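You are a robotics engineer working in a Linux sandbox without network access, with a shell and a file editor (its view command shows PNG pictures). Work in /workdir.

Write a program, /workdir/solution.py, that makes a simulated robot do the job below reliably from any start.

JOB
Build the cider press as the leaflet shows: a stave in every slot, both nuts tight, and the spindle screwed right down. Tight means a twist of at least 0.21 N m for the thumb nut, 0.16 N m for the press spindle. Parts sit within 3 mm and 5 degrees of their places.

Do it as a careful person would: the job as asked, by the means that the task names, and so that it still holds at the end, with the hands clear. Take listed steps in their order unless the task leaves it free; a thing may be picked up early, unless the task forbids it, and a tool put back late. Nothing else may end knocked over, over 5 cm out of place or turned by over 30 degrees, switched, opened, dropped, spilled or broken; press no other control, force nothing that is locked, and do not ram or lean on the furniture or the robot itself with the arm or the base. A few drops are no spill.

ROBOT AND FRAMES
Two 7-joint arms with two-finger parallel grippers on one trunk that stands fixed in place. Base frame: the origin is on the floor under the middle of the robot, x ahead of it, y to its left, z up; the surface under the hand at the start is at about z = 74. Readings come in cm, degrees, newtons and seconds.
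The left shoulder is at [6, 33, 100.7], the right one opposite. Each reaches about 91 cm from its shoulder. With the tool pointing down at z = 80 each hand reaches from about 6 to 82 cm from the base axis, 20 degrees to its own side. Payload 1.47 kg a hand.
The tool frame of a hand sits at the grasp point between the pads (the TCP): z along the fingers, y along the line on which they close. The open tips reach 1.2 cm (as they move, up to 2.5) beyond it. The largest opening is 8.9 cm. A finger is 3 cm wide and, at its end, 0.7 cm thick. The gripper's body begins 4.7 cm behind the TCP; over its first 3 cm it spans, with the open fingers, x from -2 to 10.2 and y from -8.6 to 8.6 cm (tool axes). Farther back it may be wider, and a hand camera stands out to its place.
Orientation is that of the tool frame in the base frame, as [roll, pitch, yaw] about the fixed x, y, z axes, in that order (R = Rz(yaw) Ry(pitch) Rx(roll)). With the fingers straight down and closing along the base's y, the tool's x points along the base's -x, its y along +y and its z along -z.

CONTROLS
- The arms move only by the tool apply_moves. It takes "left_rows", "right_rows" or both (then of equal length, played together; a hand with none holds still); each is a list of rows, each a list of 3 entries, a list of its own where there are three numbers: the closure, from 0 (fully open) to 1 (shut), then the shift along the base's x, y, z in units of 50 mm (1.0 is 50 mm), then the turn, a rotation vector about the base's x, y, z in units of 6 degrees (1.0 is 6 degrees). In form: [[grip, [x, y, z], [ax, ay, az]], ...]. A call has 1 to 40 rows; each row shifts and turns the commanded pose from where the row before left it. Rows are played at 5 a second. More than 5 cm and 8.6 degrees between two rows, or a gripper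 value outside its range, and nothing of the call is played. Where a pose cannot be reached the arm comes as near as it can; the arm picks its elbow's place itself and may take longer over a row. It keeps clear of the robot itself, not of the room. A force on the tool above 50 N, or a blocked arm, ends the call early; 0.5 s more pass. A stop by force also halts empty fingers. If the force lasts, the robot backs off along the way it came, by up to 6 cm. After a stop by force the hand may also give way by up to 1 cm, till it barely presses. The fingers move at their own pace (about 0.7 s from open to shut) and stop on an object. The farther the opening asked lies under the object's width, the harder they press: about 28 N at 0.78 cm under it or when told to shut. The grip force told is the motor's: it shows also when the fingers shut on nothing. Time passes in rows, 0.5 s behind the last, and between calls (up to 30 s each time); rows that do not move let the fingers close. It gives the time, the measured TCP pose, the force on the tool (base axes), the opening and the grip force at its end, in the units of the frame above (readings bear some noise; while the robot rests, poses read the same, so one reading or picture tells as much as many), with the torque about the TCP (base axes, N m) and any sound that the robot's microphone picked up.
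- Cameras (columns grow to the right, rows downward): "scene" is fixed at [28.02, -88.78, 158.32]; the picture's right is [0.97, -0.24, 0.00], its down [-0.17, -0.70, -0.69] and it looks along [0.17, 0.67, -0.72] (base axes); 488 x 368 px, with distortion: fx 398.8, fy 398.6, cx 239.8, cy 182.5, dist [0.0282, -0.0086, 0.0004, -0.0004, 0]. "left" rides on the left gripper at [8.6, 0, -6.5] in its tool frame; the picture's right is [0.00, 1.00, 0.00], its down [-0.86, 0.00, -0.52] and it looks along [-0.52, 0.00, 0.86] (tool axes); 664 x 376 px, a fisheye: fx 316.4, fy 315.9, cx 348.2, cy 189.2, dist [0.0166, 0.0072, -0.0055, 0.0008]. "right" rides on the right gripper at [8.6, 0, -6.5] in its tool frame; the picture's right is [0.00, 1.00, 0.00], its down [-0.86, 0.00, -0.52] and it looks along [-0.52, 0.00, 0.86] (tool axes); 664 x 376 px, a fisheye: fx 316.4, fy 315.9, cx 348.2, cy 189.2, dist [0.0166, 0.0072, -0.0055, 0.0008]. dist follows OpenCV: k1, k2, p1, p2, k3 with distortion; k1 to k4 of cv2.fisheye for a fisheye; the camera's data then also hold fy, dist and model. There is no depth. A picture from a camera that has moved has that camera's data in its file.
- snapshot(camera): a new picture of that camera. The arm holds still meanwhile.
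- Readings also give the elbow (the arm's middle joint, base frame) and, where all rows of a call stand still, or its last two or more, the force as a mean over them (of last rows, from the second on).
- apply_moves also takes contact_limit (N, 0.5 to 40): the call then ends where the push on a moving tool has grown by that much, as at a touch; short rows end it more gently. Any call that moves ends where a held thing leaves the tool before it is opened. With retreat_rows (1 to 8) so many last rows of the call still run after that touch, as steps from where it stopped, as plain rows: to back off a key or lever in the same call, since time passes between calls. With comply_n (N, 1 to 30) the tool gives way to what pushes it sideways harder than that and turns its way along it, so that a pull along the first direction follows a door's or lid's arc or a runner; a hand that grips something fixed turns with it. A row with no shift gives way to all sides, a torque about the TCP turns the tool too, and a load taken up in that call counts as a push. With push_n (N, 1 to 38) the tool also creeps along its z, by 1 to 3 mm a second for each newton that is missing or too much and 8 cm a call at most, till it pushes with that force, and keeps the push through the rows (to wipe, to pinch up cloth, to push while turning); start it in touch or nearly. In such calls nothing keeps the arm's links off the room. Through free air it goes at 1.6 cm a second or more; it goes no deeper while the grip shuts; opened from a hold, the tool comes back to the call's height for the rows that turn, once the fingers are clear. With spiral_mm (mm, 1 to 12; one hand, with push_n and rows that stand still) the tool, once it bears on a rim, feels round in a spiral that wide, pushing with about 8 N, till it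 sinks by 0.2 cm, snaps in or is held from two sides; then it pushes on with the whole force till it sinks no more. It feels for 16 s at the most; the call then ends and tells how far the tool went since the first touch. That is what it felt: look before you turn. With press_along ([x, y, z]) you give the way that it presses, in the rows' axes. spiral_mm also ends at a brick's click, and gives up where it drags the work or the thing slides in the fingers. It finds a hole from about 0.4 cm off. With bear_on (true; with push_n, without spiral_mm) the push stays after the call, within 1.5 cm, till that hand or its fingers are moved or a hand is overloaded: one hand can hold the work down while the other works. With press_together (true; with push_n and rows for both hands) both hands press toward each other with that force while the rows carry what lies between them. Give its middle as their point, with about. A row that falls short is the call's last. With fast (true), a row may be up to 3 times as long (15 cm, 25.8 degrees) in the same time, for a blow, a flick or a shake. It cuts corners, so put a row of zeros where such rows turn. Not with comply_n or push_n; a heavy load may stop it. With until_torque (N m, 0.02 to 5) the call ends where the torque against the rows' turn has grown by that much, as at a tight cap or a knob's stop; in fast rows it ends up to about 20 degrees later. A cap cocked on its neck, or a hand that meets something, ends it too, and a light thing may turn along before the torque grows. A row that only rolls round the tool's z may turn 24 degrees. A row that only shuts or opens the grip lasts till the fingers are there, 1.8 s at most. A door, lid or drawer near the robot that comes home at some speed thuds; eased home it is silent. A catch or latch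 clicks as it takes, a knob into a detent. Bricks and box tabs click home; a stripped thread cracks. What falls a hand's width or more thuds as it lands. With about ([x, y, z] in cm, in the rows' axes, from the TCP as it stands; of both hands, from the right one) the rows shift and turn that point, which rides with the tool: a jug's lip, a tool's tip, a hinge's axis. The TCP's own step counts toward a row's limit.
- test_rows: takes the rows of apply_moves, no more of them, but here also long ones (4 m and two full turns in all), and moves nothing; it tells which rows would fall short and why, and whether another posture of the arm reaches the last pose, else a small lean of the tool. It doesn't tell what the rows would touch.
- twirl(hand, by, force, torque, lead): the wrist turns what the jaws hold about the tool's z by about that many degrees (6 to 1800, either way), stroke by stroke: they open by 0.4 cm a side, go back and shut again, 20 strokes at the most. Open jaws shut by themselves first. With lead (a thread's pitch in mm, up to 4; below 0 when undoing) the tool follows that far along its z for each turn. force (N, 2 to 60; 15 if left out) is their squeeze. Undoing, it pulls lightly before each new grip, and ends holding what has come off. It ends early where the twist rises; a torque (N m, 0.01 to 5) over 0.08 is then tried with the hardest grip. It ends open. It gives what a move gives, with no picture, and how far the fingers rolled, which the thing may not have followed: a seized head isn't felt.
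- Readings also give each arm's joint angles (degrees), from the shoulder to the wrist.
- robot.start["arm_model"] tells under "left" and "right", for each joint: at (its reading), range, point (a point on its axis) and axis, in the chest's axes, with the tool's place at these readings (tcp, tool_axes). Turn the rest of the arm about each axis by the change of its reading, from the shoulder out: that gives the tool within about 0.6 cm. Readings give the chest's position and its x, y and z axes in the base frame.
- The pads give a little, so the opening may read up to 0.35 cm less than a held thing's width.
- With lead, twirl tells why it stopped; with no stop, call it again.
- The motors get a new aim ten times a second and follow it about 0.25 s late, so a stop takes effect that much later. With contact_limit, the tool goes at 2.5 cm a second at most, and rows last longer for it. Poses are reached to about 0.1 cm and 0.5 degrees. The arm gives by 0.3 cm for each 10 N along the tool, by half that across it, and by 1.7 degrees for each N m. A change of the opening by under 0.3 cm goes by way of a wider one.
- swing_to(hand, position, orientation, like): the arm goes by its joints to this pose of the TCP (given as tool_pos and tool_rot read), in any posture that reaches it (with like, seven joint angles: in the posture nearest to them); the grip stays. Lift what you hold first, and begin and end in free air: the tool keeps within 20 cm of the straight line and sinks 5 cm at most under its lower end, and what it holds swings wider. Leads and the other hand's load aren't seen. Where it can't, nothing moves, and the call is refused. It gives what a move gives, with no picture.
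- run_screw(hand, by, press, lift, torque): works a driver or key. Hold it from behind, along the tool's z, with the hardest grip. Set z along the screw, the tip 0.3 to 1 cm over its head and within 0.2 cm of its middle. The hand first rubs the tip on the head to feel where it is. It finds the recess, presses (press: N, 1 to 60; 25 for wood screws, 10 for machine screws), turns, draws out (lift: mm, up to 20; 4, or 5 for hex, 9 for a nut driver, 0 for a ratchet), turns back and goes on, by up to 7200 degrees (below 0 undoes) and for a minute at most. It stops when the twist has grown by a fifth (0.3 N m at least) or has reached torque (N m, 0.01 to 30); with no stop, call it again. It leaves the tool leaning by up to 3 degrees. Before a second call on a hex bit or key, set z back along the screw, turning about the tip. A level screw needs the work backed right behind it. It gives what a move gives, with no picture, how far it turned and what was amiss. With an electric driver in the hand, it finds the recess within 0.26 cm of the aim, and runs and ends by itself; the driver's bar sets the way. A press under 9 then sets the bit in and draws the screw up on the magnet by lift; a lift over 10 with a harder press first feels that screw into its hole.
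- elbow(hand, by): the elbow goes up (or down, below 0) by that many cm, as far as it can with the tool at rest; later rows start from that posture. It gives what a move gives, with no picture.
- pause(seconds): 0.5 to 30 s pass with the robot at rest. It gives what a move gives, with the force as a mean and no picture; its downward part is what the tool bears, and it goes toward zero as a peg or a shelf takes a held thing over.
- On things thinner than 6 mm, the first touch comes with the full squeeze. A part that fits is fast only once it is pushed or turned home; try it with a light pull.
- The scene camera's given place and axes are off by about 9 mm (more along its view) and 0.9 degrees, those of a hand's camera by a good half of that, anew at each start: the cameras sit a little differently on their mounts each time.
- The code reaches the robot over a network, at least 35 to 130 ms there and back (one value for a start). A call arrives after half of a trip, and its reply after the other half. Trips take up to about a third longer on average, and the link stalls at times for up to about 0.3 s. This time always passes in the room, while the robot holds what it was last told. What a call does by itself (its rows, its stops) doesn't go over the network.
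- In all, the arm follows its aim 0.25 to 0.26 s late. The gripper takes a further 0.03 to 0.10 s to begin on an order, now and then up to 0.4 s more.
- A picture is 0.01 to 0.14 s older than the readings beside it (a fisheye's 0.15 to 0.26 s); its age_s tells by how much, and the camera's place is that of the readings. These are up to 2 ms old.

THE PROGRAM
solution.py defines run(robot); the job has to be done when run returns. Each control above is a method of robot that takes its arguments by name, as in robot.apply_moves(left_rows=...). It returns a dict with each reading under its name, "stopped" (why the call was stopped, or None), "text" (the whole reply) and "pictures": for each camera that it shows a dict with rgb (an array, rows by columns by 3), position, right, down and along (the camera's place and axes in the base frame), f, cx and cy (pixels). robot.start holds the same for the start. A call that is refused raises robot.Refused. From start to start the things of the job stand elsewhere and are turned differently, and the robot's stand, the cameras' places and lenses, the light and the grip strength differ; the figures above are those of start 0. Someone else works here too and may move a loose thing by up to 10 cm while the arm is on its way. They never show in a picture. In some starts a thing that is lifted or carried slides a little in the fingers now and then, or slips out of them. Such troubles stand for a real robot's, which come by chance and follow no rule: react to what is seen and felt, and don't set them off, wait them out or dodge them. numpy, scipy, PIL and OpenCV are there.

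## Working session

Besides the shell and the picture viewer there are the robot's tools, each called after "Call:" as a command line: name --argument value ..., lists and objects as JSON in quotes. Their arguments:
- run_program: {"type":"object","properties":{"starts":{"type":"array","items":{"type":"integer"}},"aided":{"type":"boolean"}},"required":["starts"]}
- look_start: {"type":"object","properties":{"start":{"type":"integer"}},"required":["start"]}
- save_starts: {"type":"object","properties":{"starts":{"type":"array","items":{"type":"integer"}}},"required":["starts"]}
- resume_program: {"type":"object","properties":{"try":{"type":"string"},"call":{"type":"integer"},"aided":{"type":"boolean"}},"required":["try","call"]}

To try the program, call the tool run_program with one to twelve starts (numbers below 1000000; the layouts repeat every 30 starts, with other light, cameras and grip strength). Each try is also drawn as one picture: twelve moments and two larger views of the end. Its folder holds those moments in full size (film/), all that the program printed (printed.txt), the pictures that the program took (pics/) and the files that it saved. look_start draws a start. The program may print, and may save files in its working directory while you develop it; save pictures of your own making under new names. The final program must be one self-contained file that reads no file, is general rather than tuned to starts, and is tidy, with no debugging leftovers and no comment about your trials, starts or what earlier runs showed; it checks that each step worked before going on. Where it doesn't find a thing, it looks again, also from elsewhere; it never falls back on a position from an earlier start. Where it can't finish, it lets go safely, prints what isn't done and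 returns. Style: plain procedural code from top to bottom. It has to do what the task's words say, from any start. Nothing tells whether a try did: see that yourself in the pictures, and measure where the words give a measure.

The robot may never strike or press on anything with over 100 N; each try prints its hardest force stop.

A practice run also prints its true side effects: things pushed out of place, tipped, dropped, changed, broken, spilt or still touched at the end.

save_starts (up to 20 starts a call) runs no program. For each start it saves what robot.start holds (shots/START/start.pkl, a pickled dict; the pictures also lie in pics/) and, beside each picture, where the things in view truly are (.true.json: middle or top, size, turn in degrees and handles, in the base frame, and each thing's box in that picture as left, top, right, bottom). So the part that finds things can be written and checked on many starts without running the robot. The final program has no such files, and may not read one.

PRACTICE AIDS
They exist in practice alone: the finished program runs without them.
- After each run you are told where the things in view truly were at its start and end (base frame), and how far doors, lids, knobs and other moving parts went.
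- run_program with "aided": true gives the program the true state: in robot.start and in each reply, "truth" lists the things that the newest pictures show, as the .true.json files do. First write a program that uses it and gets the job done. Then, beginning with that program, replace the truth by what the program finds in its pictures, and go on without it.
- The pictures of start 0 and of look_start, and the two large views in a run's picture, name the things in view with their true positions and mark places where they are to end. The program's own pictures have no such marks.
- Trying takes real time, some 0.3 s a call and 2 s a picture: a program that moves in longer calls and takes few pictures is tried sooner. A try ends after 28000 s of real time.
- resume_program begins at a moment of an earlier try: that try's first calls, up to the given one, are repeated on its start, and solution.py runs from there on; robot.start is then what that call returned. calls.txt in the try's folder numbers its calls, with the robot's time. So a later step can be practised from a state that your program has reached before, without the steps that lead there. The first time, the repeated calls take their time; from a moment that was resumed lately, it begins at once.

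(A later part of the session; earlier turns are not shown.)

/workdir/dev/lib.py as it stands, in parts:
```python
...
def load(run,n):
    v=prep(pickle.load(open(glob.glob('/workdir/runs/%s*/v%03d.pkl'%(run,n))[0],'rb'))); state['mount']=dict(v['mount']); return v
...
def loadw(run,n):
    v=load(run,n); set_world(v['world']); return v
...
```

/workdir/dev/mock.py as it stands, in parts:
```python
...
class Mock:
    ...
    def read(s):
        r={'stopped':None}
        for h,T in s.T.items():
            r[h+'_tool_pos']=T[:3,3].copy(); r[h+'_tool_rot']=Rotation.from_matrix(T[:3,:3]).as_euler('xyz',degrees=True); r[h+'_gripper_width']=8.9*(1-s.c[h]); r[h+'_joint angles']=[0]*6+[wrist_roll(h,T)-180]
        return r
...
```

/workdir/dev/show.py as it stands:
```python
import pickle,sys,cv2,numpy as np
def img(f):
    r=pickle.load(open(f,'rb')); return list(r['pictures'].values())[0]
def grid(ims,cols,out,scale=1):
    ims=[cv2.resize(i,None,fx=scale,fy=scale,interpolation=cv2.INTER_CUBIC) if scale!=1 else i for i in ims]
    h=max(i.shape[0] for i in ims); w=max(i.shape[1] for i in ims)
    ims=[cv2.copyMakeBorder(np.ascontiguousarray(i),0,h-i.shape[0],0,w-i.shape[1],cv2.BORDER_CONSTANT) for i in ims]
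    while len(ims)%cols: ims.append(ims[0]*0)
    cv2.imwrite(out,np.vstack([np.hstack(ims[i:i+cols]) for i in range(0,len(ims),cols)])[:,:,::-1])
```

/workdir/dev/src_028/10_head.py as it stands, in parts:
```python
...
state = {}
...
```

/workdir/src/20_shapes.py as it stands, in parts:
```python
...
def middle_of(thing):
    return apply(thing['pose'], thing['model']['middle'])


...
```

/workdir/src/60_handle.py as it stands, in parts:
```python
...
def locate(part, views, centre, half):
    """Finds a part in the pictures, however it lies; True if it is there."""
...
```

View /tmp/gave.png

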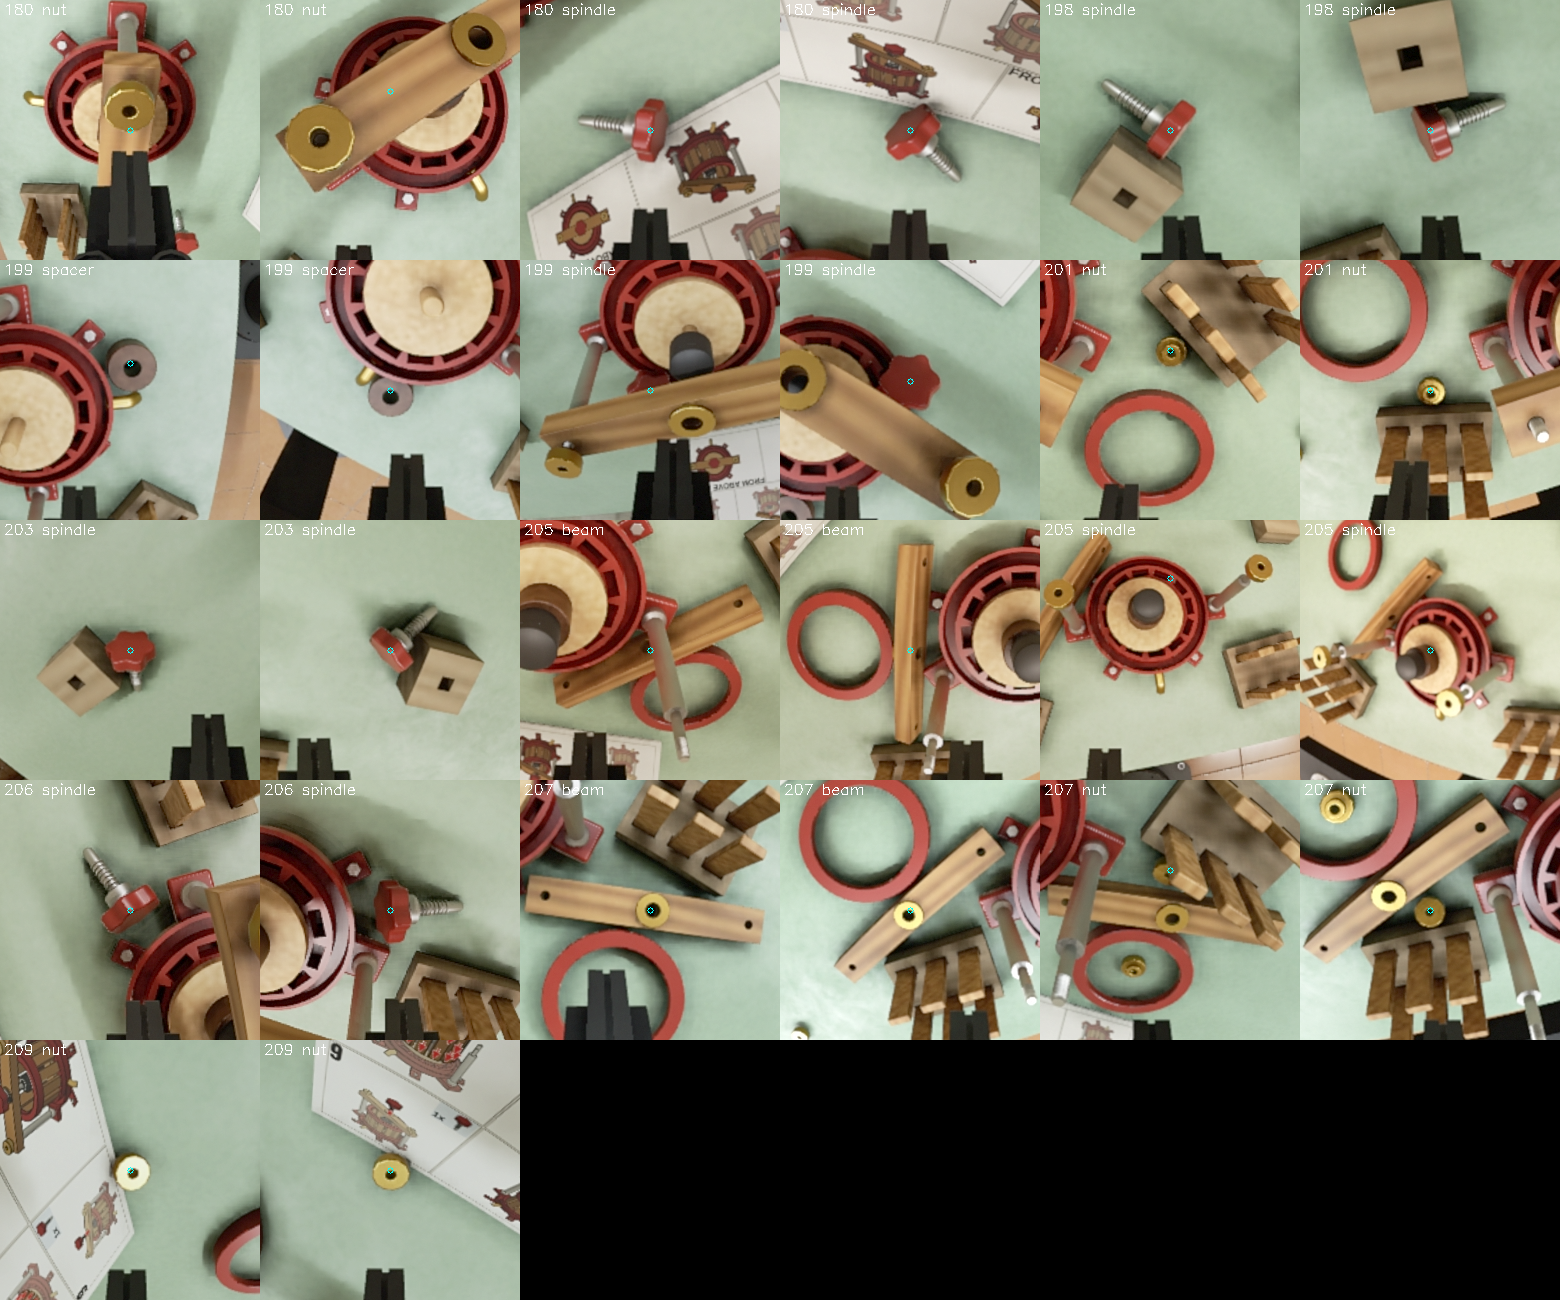

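```bash
cd /workdir && cat > dev/cases.py <<'E'
exec(open('/workdir/dev/lib.py').read())
def dev_note(*a): pass
out=[]
for run,kind,lp,c in pickle.load(open('/tmp/cases.pkl','rb')):
    V=[load(run,n) for n in lp]; v=loadw(run,lp[-1])
    part=[t for t in state['things'] if t['kind']==kind and t['status']=='missing'][0]
    ok=locate(part,V,c,6.)
    print(run,kind,ok,middle_of(part),c)
    out.append((run,kind,lp[-1],[i for i,t in enumerate(state['things']) if t is part][0],part['pose']))
pickle.dump(out,open('/workdir/dev/stuck%s.pkl'%sys.argv[1],'wb'))
E
python3 dev/cases.py 029; for s in 198 204; do grep -E "DEV DROP|locate|PLAN|GAVE|review|MISHAP|check|slid|pushed|sight" runs/029_start$s/log.txt | cut -c1-150 > /tmp/l$s; done; awk '/PLAN beam/{f=1} f' /tmp/l198 | head -70;  awk '/PLAN thrust/{f=1} f' /tmp/l204 | head -60
```

```text
029_start180 nut True [54.19 -4.48 88.83] [54.12 -4.62 88.75]
029_start180 spindle True [ 75.19 -13.27  76.8 ] [ 75.19 -13.27  76.79]
029_start198 spindle True [ 47.53 -41.23  76.79] [ 47.54 -41.23  76.58]
029_start199 spacer True [52.54  1.61 75.57] [52.54  1.61 75.57]
029_start199 spindle True [69.47 -1.21 80.65] [69.56 -1.22 80.53]
029_start201 nut True [45.38 18.1  74.56] [45.39 18.11 74.55]
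029_start203 spindle True [ 60.36 -29.66  76.75] [ 60.36 -29.66  76.59]
029_start205 beam True [58.01  7.09 76.11] [58.01  7.09 76.06]
029_start205 spindle False [53.32 -4.92 95.28] [55.9  -7.62 84.96]
029_start206 spindle True [ 58.99 -10.58  76.82] [ 58.99 -10.58  76.81]
029_start207 beam True [51.43 20.08 75.19] [51.43 20.08 75.11]
029_start207 nut True [47.67 17.42 75.34] [47.66 17.41 75.34]
029_start209 nut True [67.91  8.83 75.31] [67.91  8.83 75.27]
[179 372s] PLAN beam left 1.3 3.6 1.6 lead 3.6 leans [0, 0] [43.5  -5.   89.    0.    0.   90.01]
[187 388s] sight beam 0.05 [41.62 36.73 74.    0.    0.   14.9 ]
[190 394s] sight beam 0.08 [41.6  36.66 74.    0.    0.   14.85]
[193 402s] DEV DROP at [  49.53   11.95   91.35 -163.89   73.65   -0.4 ] 16 21
[194 404s] MISHAP the beam has slipped out of the fingers
[212 429s] locate beam 0.92 [49.95 14.09 76.75] tilt 16.9
[212 429s] review hoop 2.0 0.88
[212 429s] PLAN beam left 5.3 3.6 1.6 lead 3.6 leans [21, 20] [43.5  -5.   89.    0.    0.   90.01]
[224 470s] slide 1.96 [0.4, -0.1, -1.8] [0.02, 0.04, -0.01]
[225 474s] pushed -0.05 [-0.2, -0.5, 0.8] stopped in row 5 (left hand): it sank and bears again, or is held from two sides; the commanded pose is now 
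[226 475s] slide -0.05 [-0.2, -1.2, 0.7] [-0.18, -0.03, 0.04]
[229 478s] check beam 0.87 [ 0.1  -0.    0.    0.    0.   -0.29]
[229 478s] PLAN nut left 1.0 2.9 1.6 lead 0.6 leans [0, 0] [ 43.5    5.4   92.     0.     0.   150.01]
[234 490s] sight nut 0.08 [57.36 48.44 74.    0.    0.   -0.5 ]
[237 495s] MISHAP the nut is not where it was
[255 521s] locate nut 0.88 [62.5  48.96 75.01] tilt 4.9
[255 521s] PLAN nut left 1.0 2.9 1.6 lead 0.6 leans [5, 0] [ 43.5    5.4   92.     0.     0.   150.01]
[263 552s] DEV DROP at [  46.51   16.03   87.75 -176.24   35.69   -1.82] 15 20
[264 553s] MISHAP the nut has slipped out of the fingers
[282 579s] locate nut 0.83 [45.71 17.92 74.39] tilt 178.4
[282 579s] review hoop 2.3 0.82
[282 579s] PLAN nut left 1.0 2.9 1.6 lead 0.0 leans [8, 8] [ 45.97  36.    75.61 179.87   5.56   2.53]
[295 636s] slide 0.06 [-0.5, 0.1, 0.2] [0.0, 0.02, 0.01]
[298 639s] check nut 0.92 [ 0.17  0.01 -0.    0.   -0.    0.  ]
[316 665s] locate nut 0.83 [46.07 36.01 74.47] tilt 178.1
[316 665s] review nut 1.6 0.88
[316 665s] PLAN nut left 4.7 2.9 1.6 lead 0.0 leans [58, 33] [  46.99   36.36   75.41  116.4    20.53 -116.4 ]
[329 712s] slide 0.2 [0.4, -0.1, 0.3] [0.03, 0.0, 0.0]
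[332 715s] check nut 0.41 [ 0.08 -0.07 -0.    0.    0.    0.  ]
[350 740s] locate nut 0.81 [45.85 36.39 75.3 ] tilt 90.3
[350 740s] review nut 1.5 0.83
[350 740s] PLAN nut right 6.8 2.9 1.6 lead 0.0 leans [29, 62] [ 28.   6.  74.   0.   0. 180.]
[368 796s] slide -0.15 [0.1, 0.0, 0.4] [0.02, 0.04, -0.03]
[371 800s] check nut 0.29 [-0.11  0.06  0.    0.    0.    0.  ]
[389 825s] locate nut 0.9 [28.57  5.94 75.  ] tilt 2.6
[389 825s] PLAN nut left 0.9 2.9 1.6 lead 0.6 leans [3, 0] [ 43.5    5.4   92.     0.     0.   150.01]
[406 878s] slide 0.02 [1.8, -0.8, 0.2] [-0.01, -0.03, 0.02]
[409 882s] check nut 0.8 [-0.08 -0.    0.    0.    0.    0.  ]
[409 882s] PLAN nut left 1.6 2.9 1.6 lead 0.6 leans [0, 0] [ 43.5  -15.4   92.     0.     0.   135.01]
[417 897s] sight nut 0.06 [35.85 46.28 74.    0.    0.   -0.5 ]
[420 903s] sight nut 0.1 [35.77 46.22 74.    0.    0.   -0.5 ]
[423 911s] DEV DROP at [  54.39   20.13   80.3  -179.8    -0.78   -0.16] 13 18
[424 913s] MISHAP the nut has slipped out of the fingers
[442 938s] locate nut 0.78 [56.41 26.47 77.13] tilt 2.9
[442 938s] review hoop 2.4 0.82
[442 938s] PLAN nut left 2.3 2.9 1.6 lead 0.6 leans [7, 10] [  43.5   -15.4    92.     -0.     -0.   -179.99]
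[456 979s] slide -0.06 [-1.8, 2.2, 0.8] [0.06, -0.01, -0.02]
[459 983s] check nut 0.84 [-0.07  0.02  0.    0.    0.   -0.  ]
[459 983s] PLAN spindle right 1.5 4.86 1.6 lead 3.4 leans [0, 0] [  43.5    -5.     88.25   -0.     -0.   -119.99]
[467 1000s] sight spindle 0.04 [ 52.15 -55.05  74.     0.     0.   -18.93]
[470 1005s] sight spindle 0.02 [ 52.13 -55.05  74.     0.     0.   -18.91]
[473 1012s] DEV DROP at [  46.86  -34.87   84.24 -178.89  -19.28    0.33] 6 11
[474 1013s] MISHAP the spindle has slipped out of the fingers
[492 1038s] locate spindle 0.38 [ 47.34 -41.63  75.54] tilt 8.1
[508 1070s] locate spindle 0.08 [ 46.76 -34.89  83.2 ] tilt 2.5
[541 1131s] locate spindle 0.45 [68.33 -4.16 78.65] tilt 90.1
[570 1191s] locate spindle 0.79 [ 47.53 -41.17  76.56] tilt 73.3
[586 1229s] locate spindle 0.6 [ 47.54 -41.23  76.58] tilt 70.8
[586 1229s] PLAN spindle right 4.2 1.15 1.6 lead 0.0 leans [29, 29] [ 58.63 -26.46  74.45 -88.42 -20.61 122.17]
[597 1264s] slide 2.46 [-0.1, 0.7, 0.1] [0.02, -0.01, -0.01]
[597 1264s] pushed 2.46 [-0.1, 0.7, 0.1] stopped in row 4 (right hand): the force on the tool changed by as much as was asked; the commanded pose now 
[599 1265s] slid -0.19 0.57
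[602 1270s] slide 2.41 [-0.3, -0.5, 0.7] [-0.04, 0.0, -0.02]
[602 1270s] pushed 2.41 [-0.3, -0.5, 0.7] stopped in row 3 (right hand): the force on the tool changed by as much as was asked; the commanded pose now
[604 1271s] slid -0.27 0.31
[607 1275s] slide 2.41 [1.0, 0.3, 0.2] [-0.02, -0.04, -0.02]
[607 1275s] pushed 2.41 [1.0, 0.3, 0.2] stopped in row 3 (right hand): the force on the tool changed by as much as was asked; the commanded pose now l
[609 1276s] slid -0.52 0.41
[612 1281s] slide 2.42 [-0.4, -0.2, 0.4] [-0.05, -0.02, -0.02]
[612 1281s] pushed 2.42 [-0.4, -0.2, 0.4] stopped in row 3 (right hand): the force on the tool changed by as much as was asked; the commanded pose now
[132 290s] PLAN thrust block right 1.0 3.75 1.6 lead 1.7 leans [0, 0] [  48.56   -5.     83.25   -0.     -0.   -149.95]
[137 300s] sight thrust block 0.11 [ 64.24 -49.94  74.     0.     0.    -0.5 ]
[140 306s] sight thrust block 0.02 [ 64.22 -49.96  74.     0.     0.    -0.5 ]
[143 314s] DEV DROP at [  53.11  -18.13   94.98 -178.04  -26.29   -0.31] 14 19
[144 315s] MISHAP the thrust block has slipped out of the fingers
[162 346s] locate thrust block 0.78 [ 52.51 -17.55  75.89] tilt 1.3
[162 346s] PLAN thrust block right 1.3 3.75 1.6 lead 1.7 leans [21, 20] [  48.56   -5.     83.25   -0.     -0.   -179.95]
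[178 391s] slide 2.11 [1.1, -0.6, -1.0] [-0.02, 0.0, 0.0]
[178 391s] pushed 2.11 [1.1, -0.6, -1.0] stopped in row 6 (right hand): the force on the tool changed by as much as was asked; the commanded pose now 
[180 392s] slid 0.03 1.0
[185 399s] slide 2.12 [0.3, 0.5, -2.0] [-0.01, -0.01, 0.01]
[185 399s] pushed 2.12 [0.3, 0.5, -2.0] stopped in row 5 (right hand): the force on the tool changed by as much as was asked; the commanded pose now l
[187 400s] slid 0.03 0.98
[190 405s] slide 2.14 [0.3, 0.5, -1.8] [0.01, -0.03, -0.04]
[190 405s] pushed 2.14 [0.3, 0.5, -1.8] stopped in row 5 (right hand): the force on the tool changed by as much as was asked; the commanded pose now l
[192 406s] slid 0.03 1.0
[196 412s] slide 2.15 [-0.1, -0.2, -1.5] [0.01, 0.01, 0.01]
[196 412s] pushed 2.15 [-0.1, -0.2, -1.5] stopped in row 4 (right hand): the force on the tool changed by as much as was asked; the commanded pose now
[198 413s] slid 0.03 0.98
[202 420s] slide 2.13 [0.2, -0.6, -1.8] [0.0, -0.02, 0.0]
[202 420s] pushed 2.13 [0.2, -0.6, -1.8] stopped in row 6 (right hand): the force on the tool changed by as much as was asked; the commanded pose now 
[204 421s] slid 0.03 1.0
[205 423s] MISHAP the thrust block does not go into its place
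[213 438s] slide 0.59 [-0.2, -0.1, -1.6] [-0.02, -0.01, 0.0]
[216 441s] check thrust block 0.43 [-0.    0.04  0.    0.    0.   -0.  ]
[216 441s] PLAN thrust block right 0.8 3.75 1.6 lead 1.7 leans [0, 0] [  48.56   -5.     83.25   -0.     -0.   -149.95]
[221 449s] MISHAP the thrust block is not where it was
[239 475s] locate thrust block 0.93 [ 40.02 -42.08  75.91] tilt 0.4
[239 475s] review spindle 2.2 0.72
[239 475s] PLAN thrust block right 1.2 3.75 1.6 lead 1.7 leans [10, 10] [  48.56   -5.     83.25   -0.     -0.   -149.95]
[251 513s] slide 2.15 [-0.2, 0.7, -2.6] [0.01, -0.01, -0.02]
[251 513s] pushed 2.15 [-0.2, 0.7, -2.6] stopped in row 5 (right hand): the force on the tool changed by as much as was asked; the commanded pose now 
[253 514s] slid 0.03 0.95
[259 521s] slide 2.14 [-0.5, -0.3, -2.0] [0.03, 0.02, 0.02]
[259 521s] pushed 2.14 [-0.5, -0.3, -2.0] stopped in row 5 (right hand): the force on the tool changed by as much as was asked; the commanded pose now
[261 523s] slid 0.03 0.95
[265 528s] slide 2.15 [0.0, -0.5, -2.1] [0.0, 0.02, 0.0]
[265 528s] pushed 2.15 [0.0, -0.5, -2.1] stopped in row 4 (right hand): the force on the tool changed by as much as was asked; the commanded pose now 
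[267 530s] slid 0.03 1.0
[273 537s] slide 2.16 [-0.4, 0.0, -2.6] [-0.01, -0.05, 0.02]
[273 537s] pushed 2.16 [-0.4, 0.0, -2.6] stopped in row 5 (right hand): the force on the tool changed by as much as was asked; the commanded pose now 
[275 538s] slid 0.04 0.97
[279 545s] slide 2.14 [-0.3, 0.4, -3.1] [-0.01, -0.04, -0.01]
[279 545s] pushed 2.14 [-0.3, 0.4, -3.1] stopped in row 5 (right hand): the force on the tool changed by as much as was asked; the commanded pose now 
[281 546s] slid 0.03 1.0
[282 548s] MISHAP the thrust block does not go into its place
[291 562s] slide 0.6 [0.5, 0.0, -2.3] [0.03, 0.01, -0.03]
[294 566s] check thrust block 0.33 [-0.02  0.03  0.    0.    0.    0.  ]
[312 591s] locate thrust block 0.89 [ 58.03 -22.    75.91] tilt 0.4
[312 591s] PLAN thrust block right 0.4 3.75 1.6 lead 1.7 leans [0, 0] [  48.56   -5.     83.25   -0.     -0.   -149.95]
[326 630s] slide 2.13 [0.7, 0.1, -2.3] [-0.01, 0.03, 0.01]
[326 630s] pushed 2.13 [0.7, 0.1, -2.3] stopped in row 5 (right hand): the force on the tool changed by as much as was asked; the commanded pose now l
[328 632s] slid 0.03 0.86
[333 638s] slide 2.11 [0.3, -0.5, -2.0] [-0.03, -0.01, 0.02]
[333 638s] pushed 2.11 [0.3, -0.5, -2.0] stopped in row 6 (right hand): the force on the tool changed by as much as was asked; the commanded pose now 
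[335 639s] slid 0.03 0.95
[340 646s] slide 2.13 [0.0, 0.4, -1.1] [0.0, 0.03, -0.03]
[340 646s] pushed 2.13 [0.0, 0.4, -1.1] stopped in row 4 (right hand): the force on the tool changed by as much as was asked; the commanded pose now l
[342 647s] slid 0.03 0.86
[346 653s] slide 2.12 [0.4, 0.4, -2.7] [0.04, 0.01, 0.03]
```

```bash
cd /workdir; ls; ls src dev; wc -l src/*; cat src/10_head.py src/20_shapes.py
```

```text
dev
pics
runs
shots
solution.py
src
start0
view
dev:
base0.py
base1.py
base2.py
build.py
cal0.pkl
cal0.py
cal1.py
cal2.pkl
cal2.py
cases.py
ch1.py
ch2.py
ch3.py
chk1.py
chk2.py
drop1.py
drop2.py
drop3.py
fit0.py
fit1.py
fit2.py
gave.py
harness.py
hoop1.py
hunt_test.py
lib.py
meas0.py
mock.py
mont.py
nut1.py
nut2.py
nut3.py
orth30.py
post1.py
post2.py
rev1.py
sheet.py
show.py
slide_test.py
src_021
src_028
stats.py
stuck029.pkl
sub.py
survey0.py
t1.py
t2.py
t3.py
t4.py
t5.py
t6.py
vis0.py
with.py

src:
05_dev.txt
10_head.py
20_shapes.py
25_motion.py
30_vision.py
35_hunt.py
40_survey.py
50_plan.py
60_handle.py
90_run.py
   39 src/05_dev.txt
   99 src/10_head.py
  188 src/20_shapes.py
  225 src/25_motion.py
  224 src/30_vision.py
   86 src/35_hunt.py
  122 src/40_survey.py
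  215 src/50_plan.py
  273 src/60_handle.py
   83 src/90_run.py
 1554 total
"""Builds the cider press of the leaflet with two arms and their hand cameras.

Lengths are in cm and angles in degrees. A pose is a 4 x 4 matrix in the base frame. A part's own frame
has its origin in the middle of its underside, with z along its upright axis.
"""
import contextlib
import functools
import itertools

import cv2
import numpy as np
from scipy import ndimage
from scipy.spatial.transform import Rotation

HANDS = {'left': 1, 'right': -1}
UP = np.array([0., 0., 1.])
TABLE = 74.
FULL_OPEN = 8.9
TRAVEL_MARGIN = 1.3

state = {}


class Trouble(Exception):
    """The work cannot go on; the text says what was seen or felt."""


class Mishap(Trouble):
    """A step did not work, but may be tried again."""


# ---------------------------------------------------------------- poses

def shift(x=0., y=0., z=0.):
    pose = np.eye(4)
    pose[:3, 3] = x, y, z
    return pose


def turn(x=0., y=0., z=0.):
    """The pose of a rotation vector."""
    pose = np.eye(4)
    pose[:3, :3] = Rotation.from_rotvec([x, y, z], degrees=True).as_matrix()
    return pose


def nudge(six):
    return shift(*six[:3]) @ turn(*six[3:6])


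def inv(pose):
    return np.linalg.inv(pose)


def apply(pose, points):
    return np.asarray(points) @ pose[:3, :3].T + pose[:3, 3]


def rotvec(pose):
    return Rotation.from_matrix(pose[:3, :3]).as_rotvec(degrees=True)


def angle_of(pose):
    return np.linalg.norm(rotvec(pose))


def heading(vector):
    return np.degrees(np.arctan2(vector[1], vector[0]))


def pointing_down(yaw, pitch=0.):
    """A tool orientation. At yaw 0 the camera is on the robot's side; a negative pitch raises it."""
    return turn(z=yaw) @ turn(y=-pitch) @ np.diag([-1., 1., -1., 1.])


def lean_and_yaw(tool):
    """Splits a tool orientation into a lean from the vertical (a rotation vector) and a yaw."""
    axis = np.cross(-UP, tool[:3, 2])
    size = np.linalg.norm(axis)
    lean = axis / max(size, 1e-9) * np.degrees(np.arctan2(size, -tool[2, 2]))
    return lean, heading((turn(*-lean) @ tool)[:, 1]) - 90


def shoulder(hand):
    return np.array([6., 33. * HANDS[hand], 100.7])


def wrist_roll(hand, tool):
    """The tool's yaw from the arm's direction, 0 to 360: about the last joint's angle plus 180."""
    return HANDS[hand] * (lean_and_yaw(tool)[1] - heading(tool[:3, 3] - shoulder(hand))) % 360


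def spare_reach(hand, tool):
    """How far the pose lies inside the arm's reach; negative if it is too far out or too close."""
    wrist = tool[:3, 3] - 24.7 * tool[:3, 2] - shoulder(hand)
    along = wrist @ tool[:3, 2]
    span = np.hypot(np.sqrt(max(wrist @ wrist - along ** 2, 0.)) - 7.6, along)
    return min(64.2 - span, span - 23.)


# ---------------------------------------------------------------- shapes

def disc(radius, low, high, bore=0., lobes=0., at=(0., 0.), bevel=(0., 0.)):
    """An upright cylinder, bevelled below and above. A solid of no height is only an outline, such as a hole's."""
    return dict(radius=radius, bore=bore, lobes=lobes, low=low, high=high, pose=shift(*at), bevel=bevel)


def block(half_x, half_y, low, high, at=(0., 0.), yaw=0.):
    return dict(half=np.array([half_x, half_y]), low=low, high=high, pose=turn(z=yaw) @ shift(*at), bevel=(0., 0.))


def rim(solid, radius, spacing):
    """Points round a solid's plan, and the outward normals there."""
    if 'half' in solid:
        points, normals = [], []
        for normal in np.array([[1., 0], [0, 1], [-1, 0], [0, -1]]):
            side = normal[::-1] * solid['half']
            count = max(2, int(2 * np.abs(side).sum() / spacing))
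            points += [normal * solid['half'] + side * t for t in np.arange(1 - count, count, 2) / (count + .5)]
            normals += [normal] * count
    else:
        angle = np.linspace(0, 2 * np.pi, max(12, int(2 * np.pi * radius / spacing)), endpoint=False)
        out = np.c_[np.cos(angle), np.sin(angle)]
        points = out * (radius + solid['lobes'] * np.cos(6 * angle))[:, None]
        normals = points + out[:, ::-1] * [-1, 1] * (6 * solid['lobes'] * np.sin(6 * angle))[:, None]
        normals /= np.linalg.norm(normals, axis=1)[:, None]
    return np.pad(points, ((0, 0), (0, 1))), np.pad(normals, ((0, 0), (0, 1)))


def edges_of(solid, spacing):
    """Rows of point, direction and the normals of the two faces that meet there."""
    rows = []
    flat = solid['low'] == solid['high']
    face = -UP if flat and solid['low'] == 0 else UP
    under, over = solid['bevel']
    for point, normal in zip(*rim(solid, solid.get('radius'), spacing)):
        along = np.cross(UP, normal)
        rows.append([point + UP * solid['high'] - over * (UP + normal), along, face, face if flat else normal])
        if not flat:
            rows.append([point + UP * solid['low'] + under * (UP - normal), along, -UP, normal])
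    if solid.get('bore'):
        for point, normal in zip(*rim(solid, solid['bore'], spacing)):
            for z, end in (solid['high'], UP), (solid['low'], -UP):
                rows.append([point + UP * z, np.cross(UP, normal), end, end])
    if 'half' in solid:
        for z in np.arange(solid['low'] + spacing, solid['high'] - spacing / 2, 2 * spacing):
            for x, y in (1, 1), (1, -1), (-1, 1), (-1, -1):
                rows.append([[*(solid['half'] * [x, y]), z], UP, [x, 0, 0], [0, y, 0]])
    rows = np.array(rows) @ solid['pose'][:3, :3].T
    rows[:, 0] += solid['pose'][:3, 3]
    return rows


def inside(solid, points):
    local = apply(inv(solid['pose']), points)
    level = (local[..., 2] > solid['low']) & (local[..., 2] < solid['high'])
    if 'half' in solid:
        return level & (np.abs(local[..., :2]) < solid['half']).all(-1)
    radius = np.hypot(local[..., 0], local[..., 1])
    return level & (radius < solid['radius'] - solid['lobes']) & (radius >= solid['bore'])


def cloud(solid, spacing):
    """Points all through a solid, its edges included."""
    half = solid['half'] if 'half' in solid else [solid['radius'] + solid['lobes']] * 2
    spans = (-half[0], half[0]), (-half[1], half[1]), (solid['low'], solid['high'])
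    fewest = (2, 2, 2) if 'half' in solid else (7, 7, 2)
    axes = [np.linspace(a, b, int(np.clip((b - a) / spacing + 2, least, 20))) for (a, b), least in zip(spans, fewest)]
    points = np.stack(np.meshgrid(*axes), -1).reshape(-1, 3)
    if 'radius' in solid:
        radius = np.maximum(np.hypot(points[:, 0], points[:, 1]), 1e-9)
        points[:, :2] *= (np.minimum(radius, half[0]) / radius)[:, None]
    return apply(solid['pose'], points)


def shape(solids, period, tint, spacing=.4, bulk=()):
    """period: the turn after which the thing looks the same (0 if it is round); bulk: solids with no clear edges."""
    edges = np.concatenate([edges_of(solid, spacing) for solid in solids])
    solids = [solid for solid in (*solids, *bulk) if solid['high'] > solid['low']]
    faces = []
    for solid in solids:
        ring = .6 * rim(solid, (solid.get('radius', 0) + solid.get('bore', 0)) / 1.2, 4 * spacing)[0]
        faces.append(apply(solid['pose'], ring + UP * solid['high']))
    widest = max(solids, key=lambda solid: solid.get('radius') or solid['half'].max())
    return dict(solids=solids, edges=edges, faces=np.concatenate(faces), period=period, tint=tint, spacing=spacing,
                clouds=[cloud(solid, 1.3) for solid in solids], middle=UP * (widest['low'] + widest['high']) / 2)


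def upper_part(model, low):
    """The model with only those edges and outlines that lie above low."""
    return dict(model, edges=model['edges'][model['edges'][:, 0, 2] > low],
                solids=[solid for solid in model['solids'] if solid['high'] > low])


def middle_of(thing):
    return apply(thing['pose'], thing['model']['middle'])


def upside_down(model):
    return shift(*model['middle']) @ turn(x=180) @ shift(*-model['middle'])


def occupied(points, things):
    """Which of the points lie inside one of the things."""
    taken = np.zeros(points.shape[:-1], bool)
    for thing in things:
        local = apply(inv(thing['pose']), points)
        for solid in thing['model']['solids']:
            taken |= inside(solid, local)
    return taken


def rack_shape(full):
    """A rack with a stave standing at each of the given places."""
    solids = [block(6.3, 4.8, 0, 2.42)]
    for at in RACK_PLACES:
        solids.append(block(1.18, .48, 2.42, 10.6, at) if at in full else block(1.3, .6, 2.42, 2.42, at))
    return shape(solids, 180 if len(full) in (0, 6) else 360, 'wood', .7)


def leaflet_shape():
    """It is found by the foot of its sloping sheet; as an obstacle it is a flight of steps."""
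    foot = shape([dict(block(5., 21., -.1, 0), pose=turn(y=-61) @ shift(5.))], 120, 'white', 1.)
    steps = [block(13 - 1.2 * k, 21.3, 0, 4.45 * (k + 1), (13 + 1.2 * k, 0)) for k in range(6)]
    return dict(foot, edges=foot['edges'][foot['edges'][:, 0, 2] < 8], clouds=[cloud(step, 30.) for step in steps])


def fingertip(width):
    """How far the tips reach beyond the TCP at this opening."""
    return np.sqrt(5.5 ** 2 - (width / 2 - .9) ** 2) - 3


def finger_solids(width):
    tip = fingertip(width)
    return [block(1.5, thick / 2, low, high, (0, side * (width + thick) / 2))
            for side in (-1, 1) for thick, low, high in ((.7, tip - 1, tip), (1.3, -2, tip - 1))]


def knuckle_solids(width):
    return [block(.8, .5, -6, -1.9 - .65 * step, (0, side * min(width / 2 + 1.8 + .95 * step, 8.1)))
            for side in (-1, 1) for step in range(4)]


HAND_BODY = [block(2.3, 5.2, -8.5, -4.7), block(3.7, 5.2, -15, -8.5), block(1.3, 1.7, -15, -8.5, (-4.3, 0)),
             block(4.4, 2., -10, -6., (6.8, 0)), disc(5.5, -28, -15)]
CAMERA_MOUNT = shift(8.6, 0, -6.5) @ turn(z=90) @ turn(x=-31.13)
DECK = 4.8
POST = 10.4
STUD_TOP = 18.6
SPINDLE_START = 14.25
RACK_PLACES = [(x, y) for y in (-2.9, 2.9) for x in (-4., 0., 4.)]
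SLOTS = [block(.52, 1.22, DECK, DECK, (6, 0), 30 * k) for k in range(12)]
POSTS = [disc(radius, low, high, at=(0, side * POST))
         for side in (-1, 1) for radius, low, high in ((.8, 3, 15), (.39, 15, STUD_TOP))]
CASTING = [disc(8.5, 0, DECK - .05), block(1.9, 12., 0, 2.5), block(12.5, .8, 0, 3.5)]
CASTING += [block(10.5, 1., 0, 1.5, yaw=yaw) for yaw in (-37, 37)]
# Limits of log(red / green), log(green / blue) and log(green), each less the table's.
TINTS = {
    'table': ((-.1, -.15, -1), (.07, .15, .8)),
    'red': ((.4, -.3, -3), (3, .4, .3)),
    'wood': ((.17, -.02, -1.8), (.9, .9, .5)),
    'brown': ((.2, -.1, -2.5), (.9, .6, -.25)),
    'black': ((-.15, -.4, -4), (.35, .15, -.5)),
    'brass': ((.1, .25, -1.6), (.9, 3, .6)),
    'white': ((.05, -.25, -.5), (.35, .05, .7)),
}
SHAPES = {
    'deck': shape(SLOTS, 30, 'red', .5, CASTING[:1]),
    'base': shape(SLOTS + POSTS, 180, 'red', .5, CASTING),
    'leaflet': leaflet_shape(),
    'plate': shape([disc(5.21, 0, 1.43, bevel=(.18, 0)), disc(.78, 1.43, 6.1, bevel=(0, .07))], 0, 'wood'),
    'spacer': shape([disc(2.41, 0, 3.02, bore=.86, bevel=(.08, .04))], 0, 'brown', .3),
    'thrust block': shape([disc(1.86, 0, 2.71, bevel=(.06, .02)), disc(.9, 0, 0)], 0, 'black', .3),
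    'stave': shape([block(1.18, .48, 0, 9.6)], 180, 'wood', .22),
    'hoop': shape([disc(7.2, 0, 2.05, bore=5.6)], 0, 'red', .7),
    'beam': shape([block(12.2, 1.8, 0, 2.22), disc(1.6, 2.22, 2.6, bore=.74), disc(.74, 0, 0)]
                  + [disc(.455, z, z, at=(x, 0)) for x in (-POST, POST) for z in (0, 2.22)], 180, 'wood', .6),
    'nut': shape([disc(.39, 0, 0), disc(.82, 0, .5), disc(1.45, .5, 1.6, bore=.39, bevel=(.05, .04))], 0, 'brass', .25),
    'spindle': shape([disc(.55, .2, 5.), disc(1.27, 5., 6.37), disc(2.45, 6.37, 7.7, lobes=.24, bevel=(.06, .05))],
                     60, 'red', .3),
    'rack': rack_shape(RACK_PLACES),
    'arm base': shape([disc(9., 0, 38)], 0, 'white', 3.),
    'holder': shape([block(3.48, 3.48, 0, 4.62), block(.78, .78, 4.62, 4.62)], 90, 'wood', .6),
}

# What is seen of a part from above once it is in the press.
IN_PRESS = dict(SHAPES, stave=upper_part(SHAPES['stave'], 8.6), spindle=upper_part(SHAPES['spindle'], 6.4))
```

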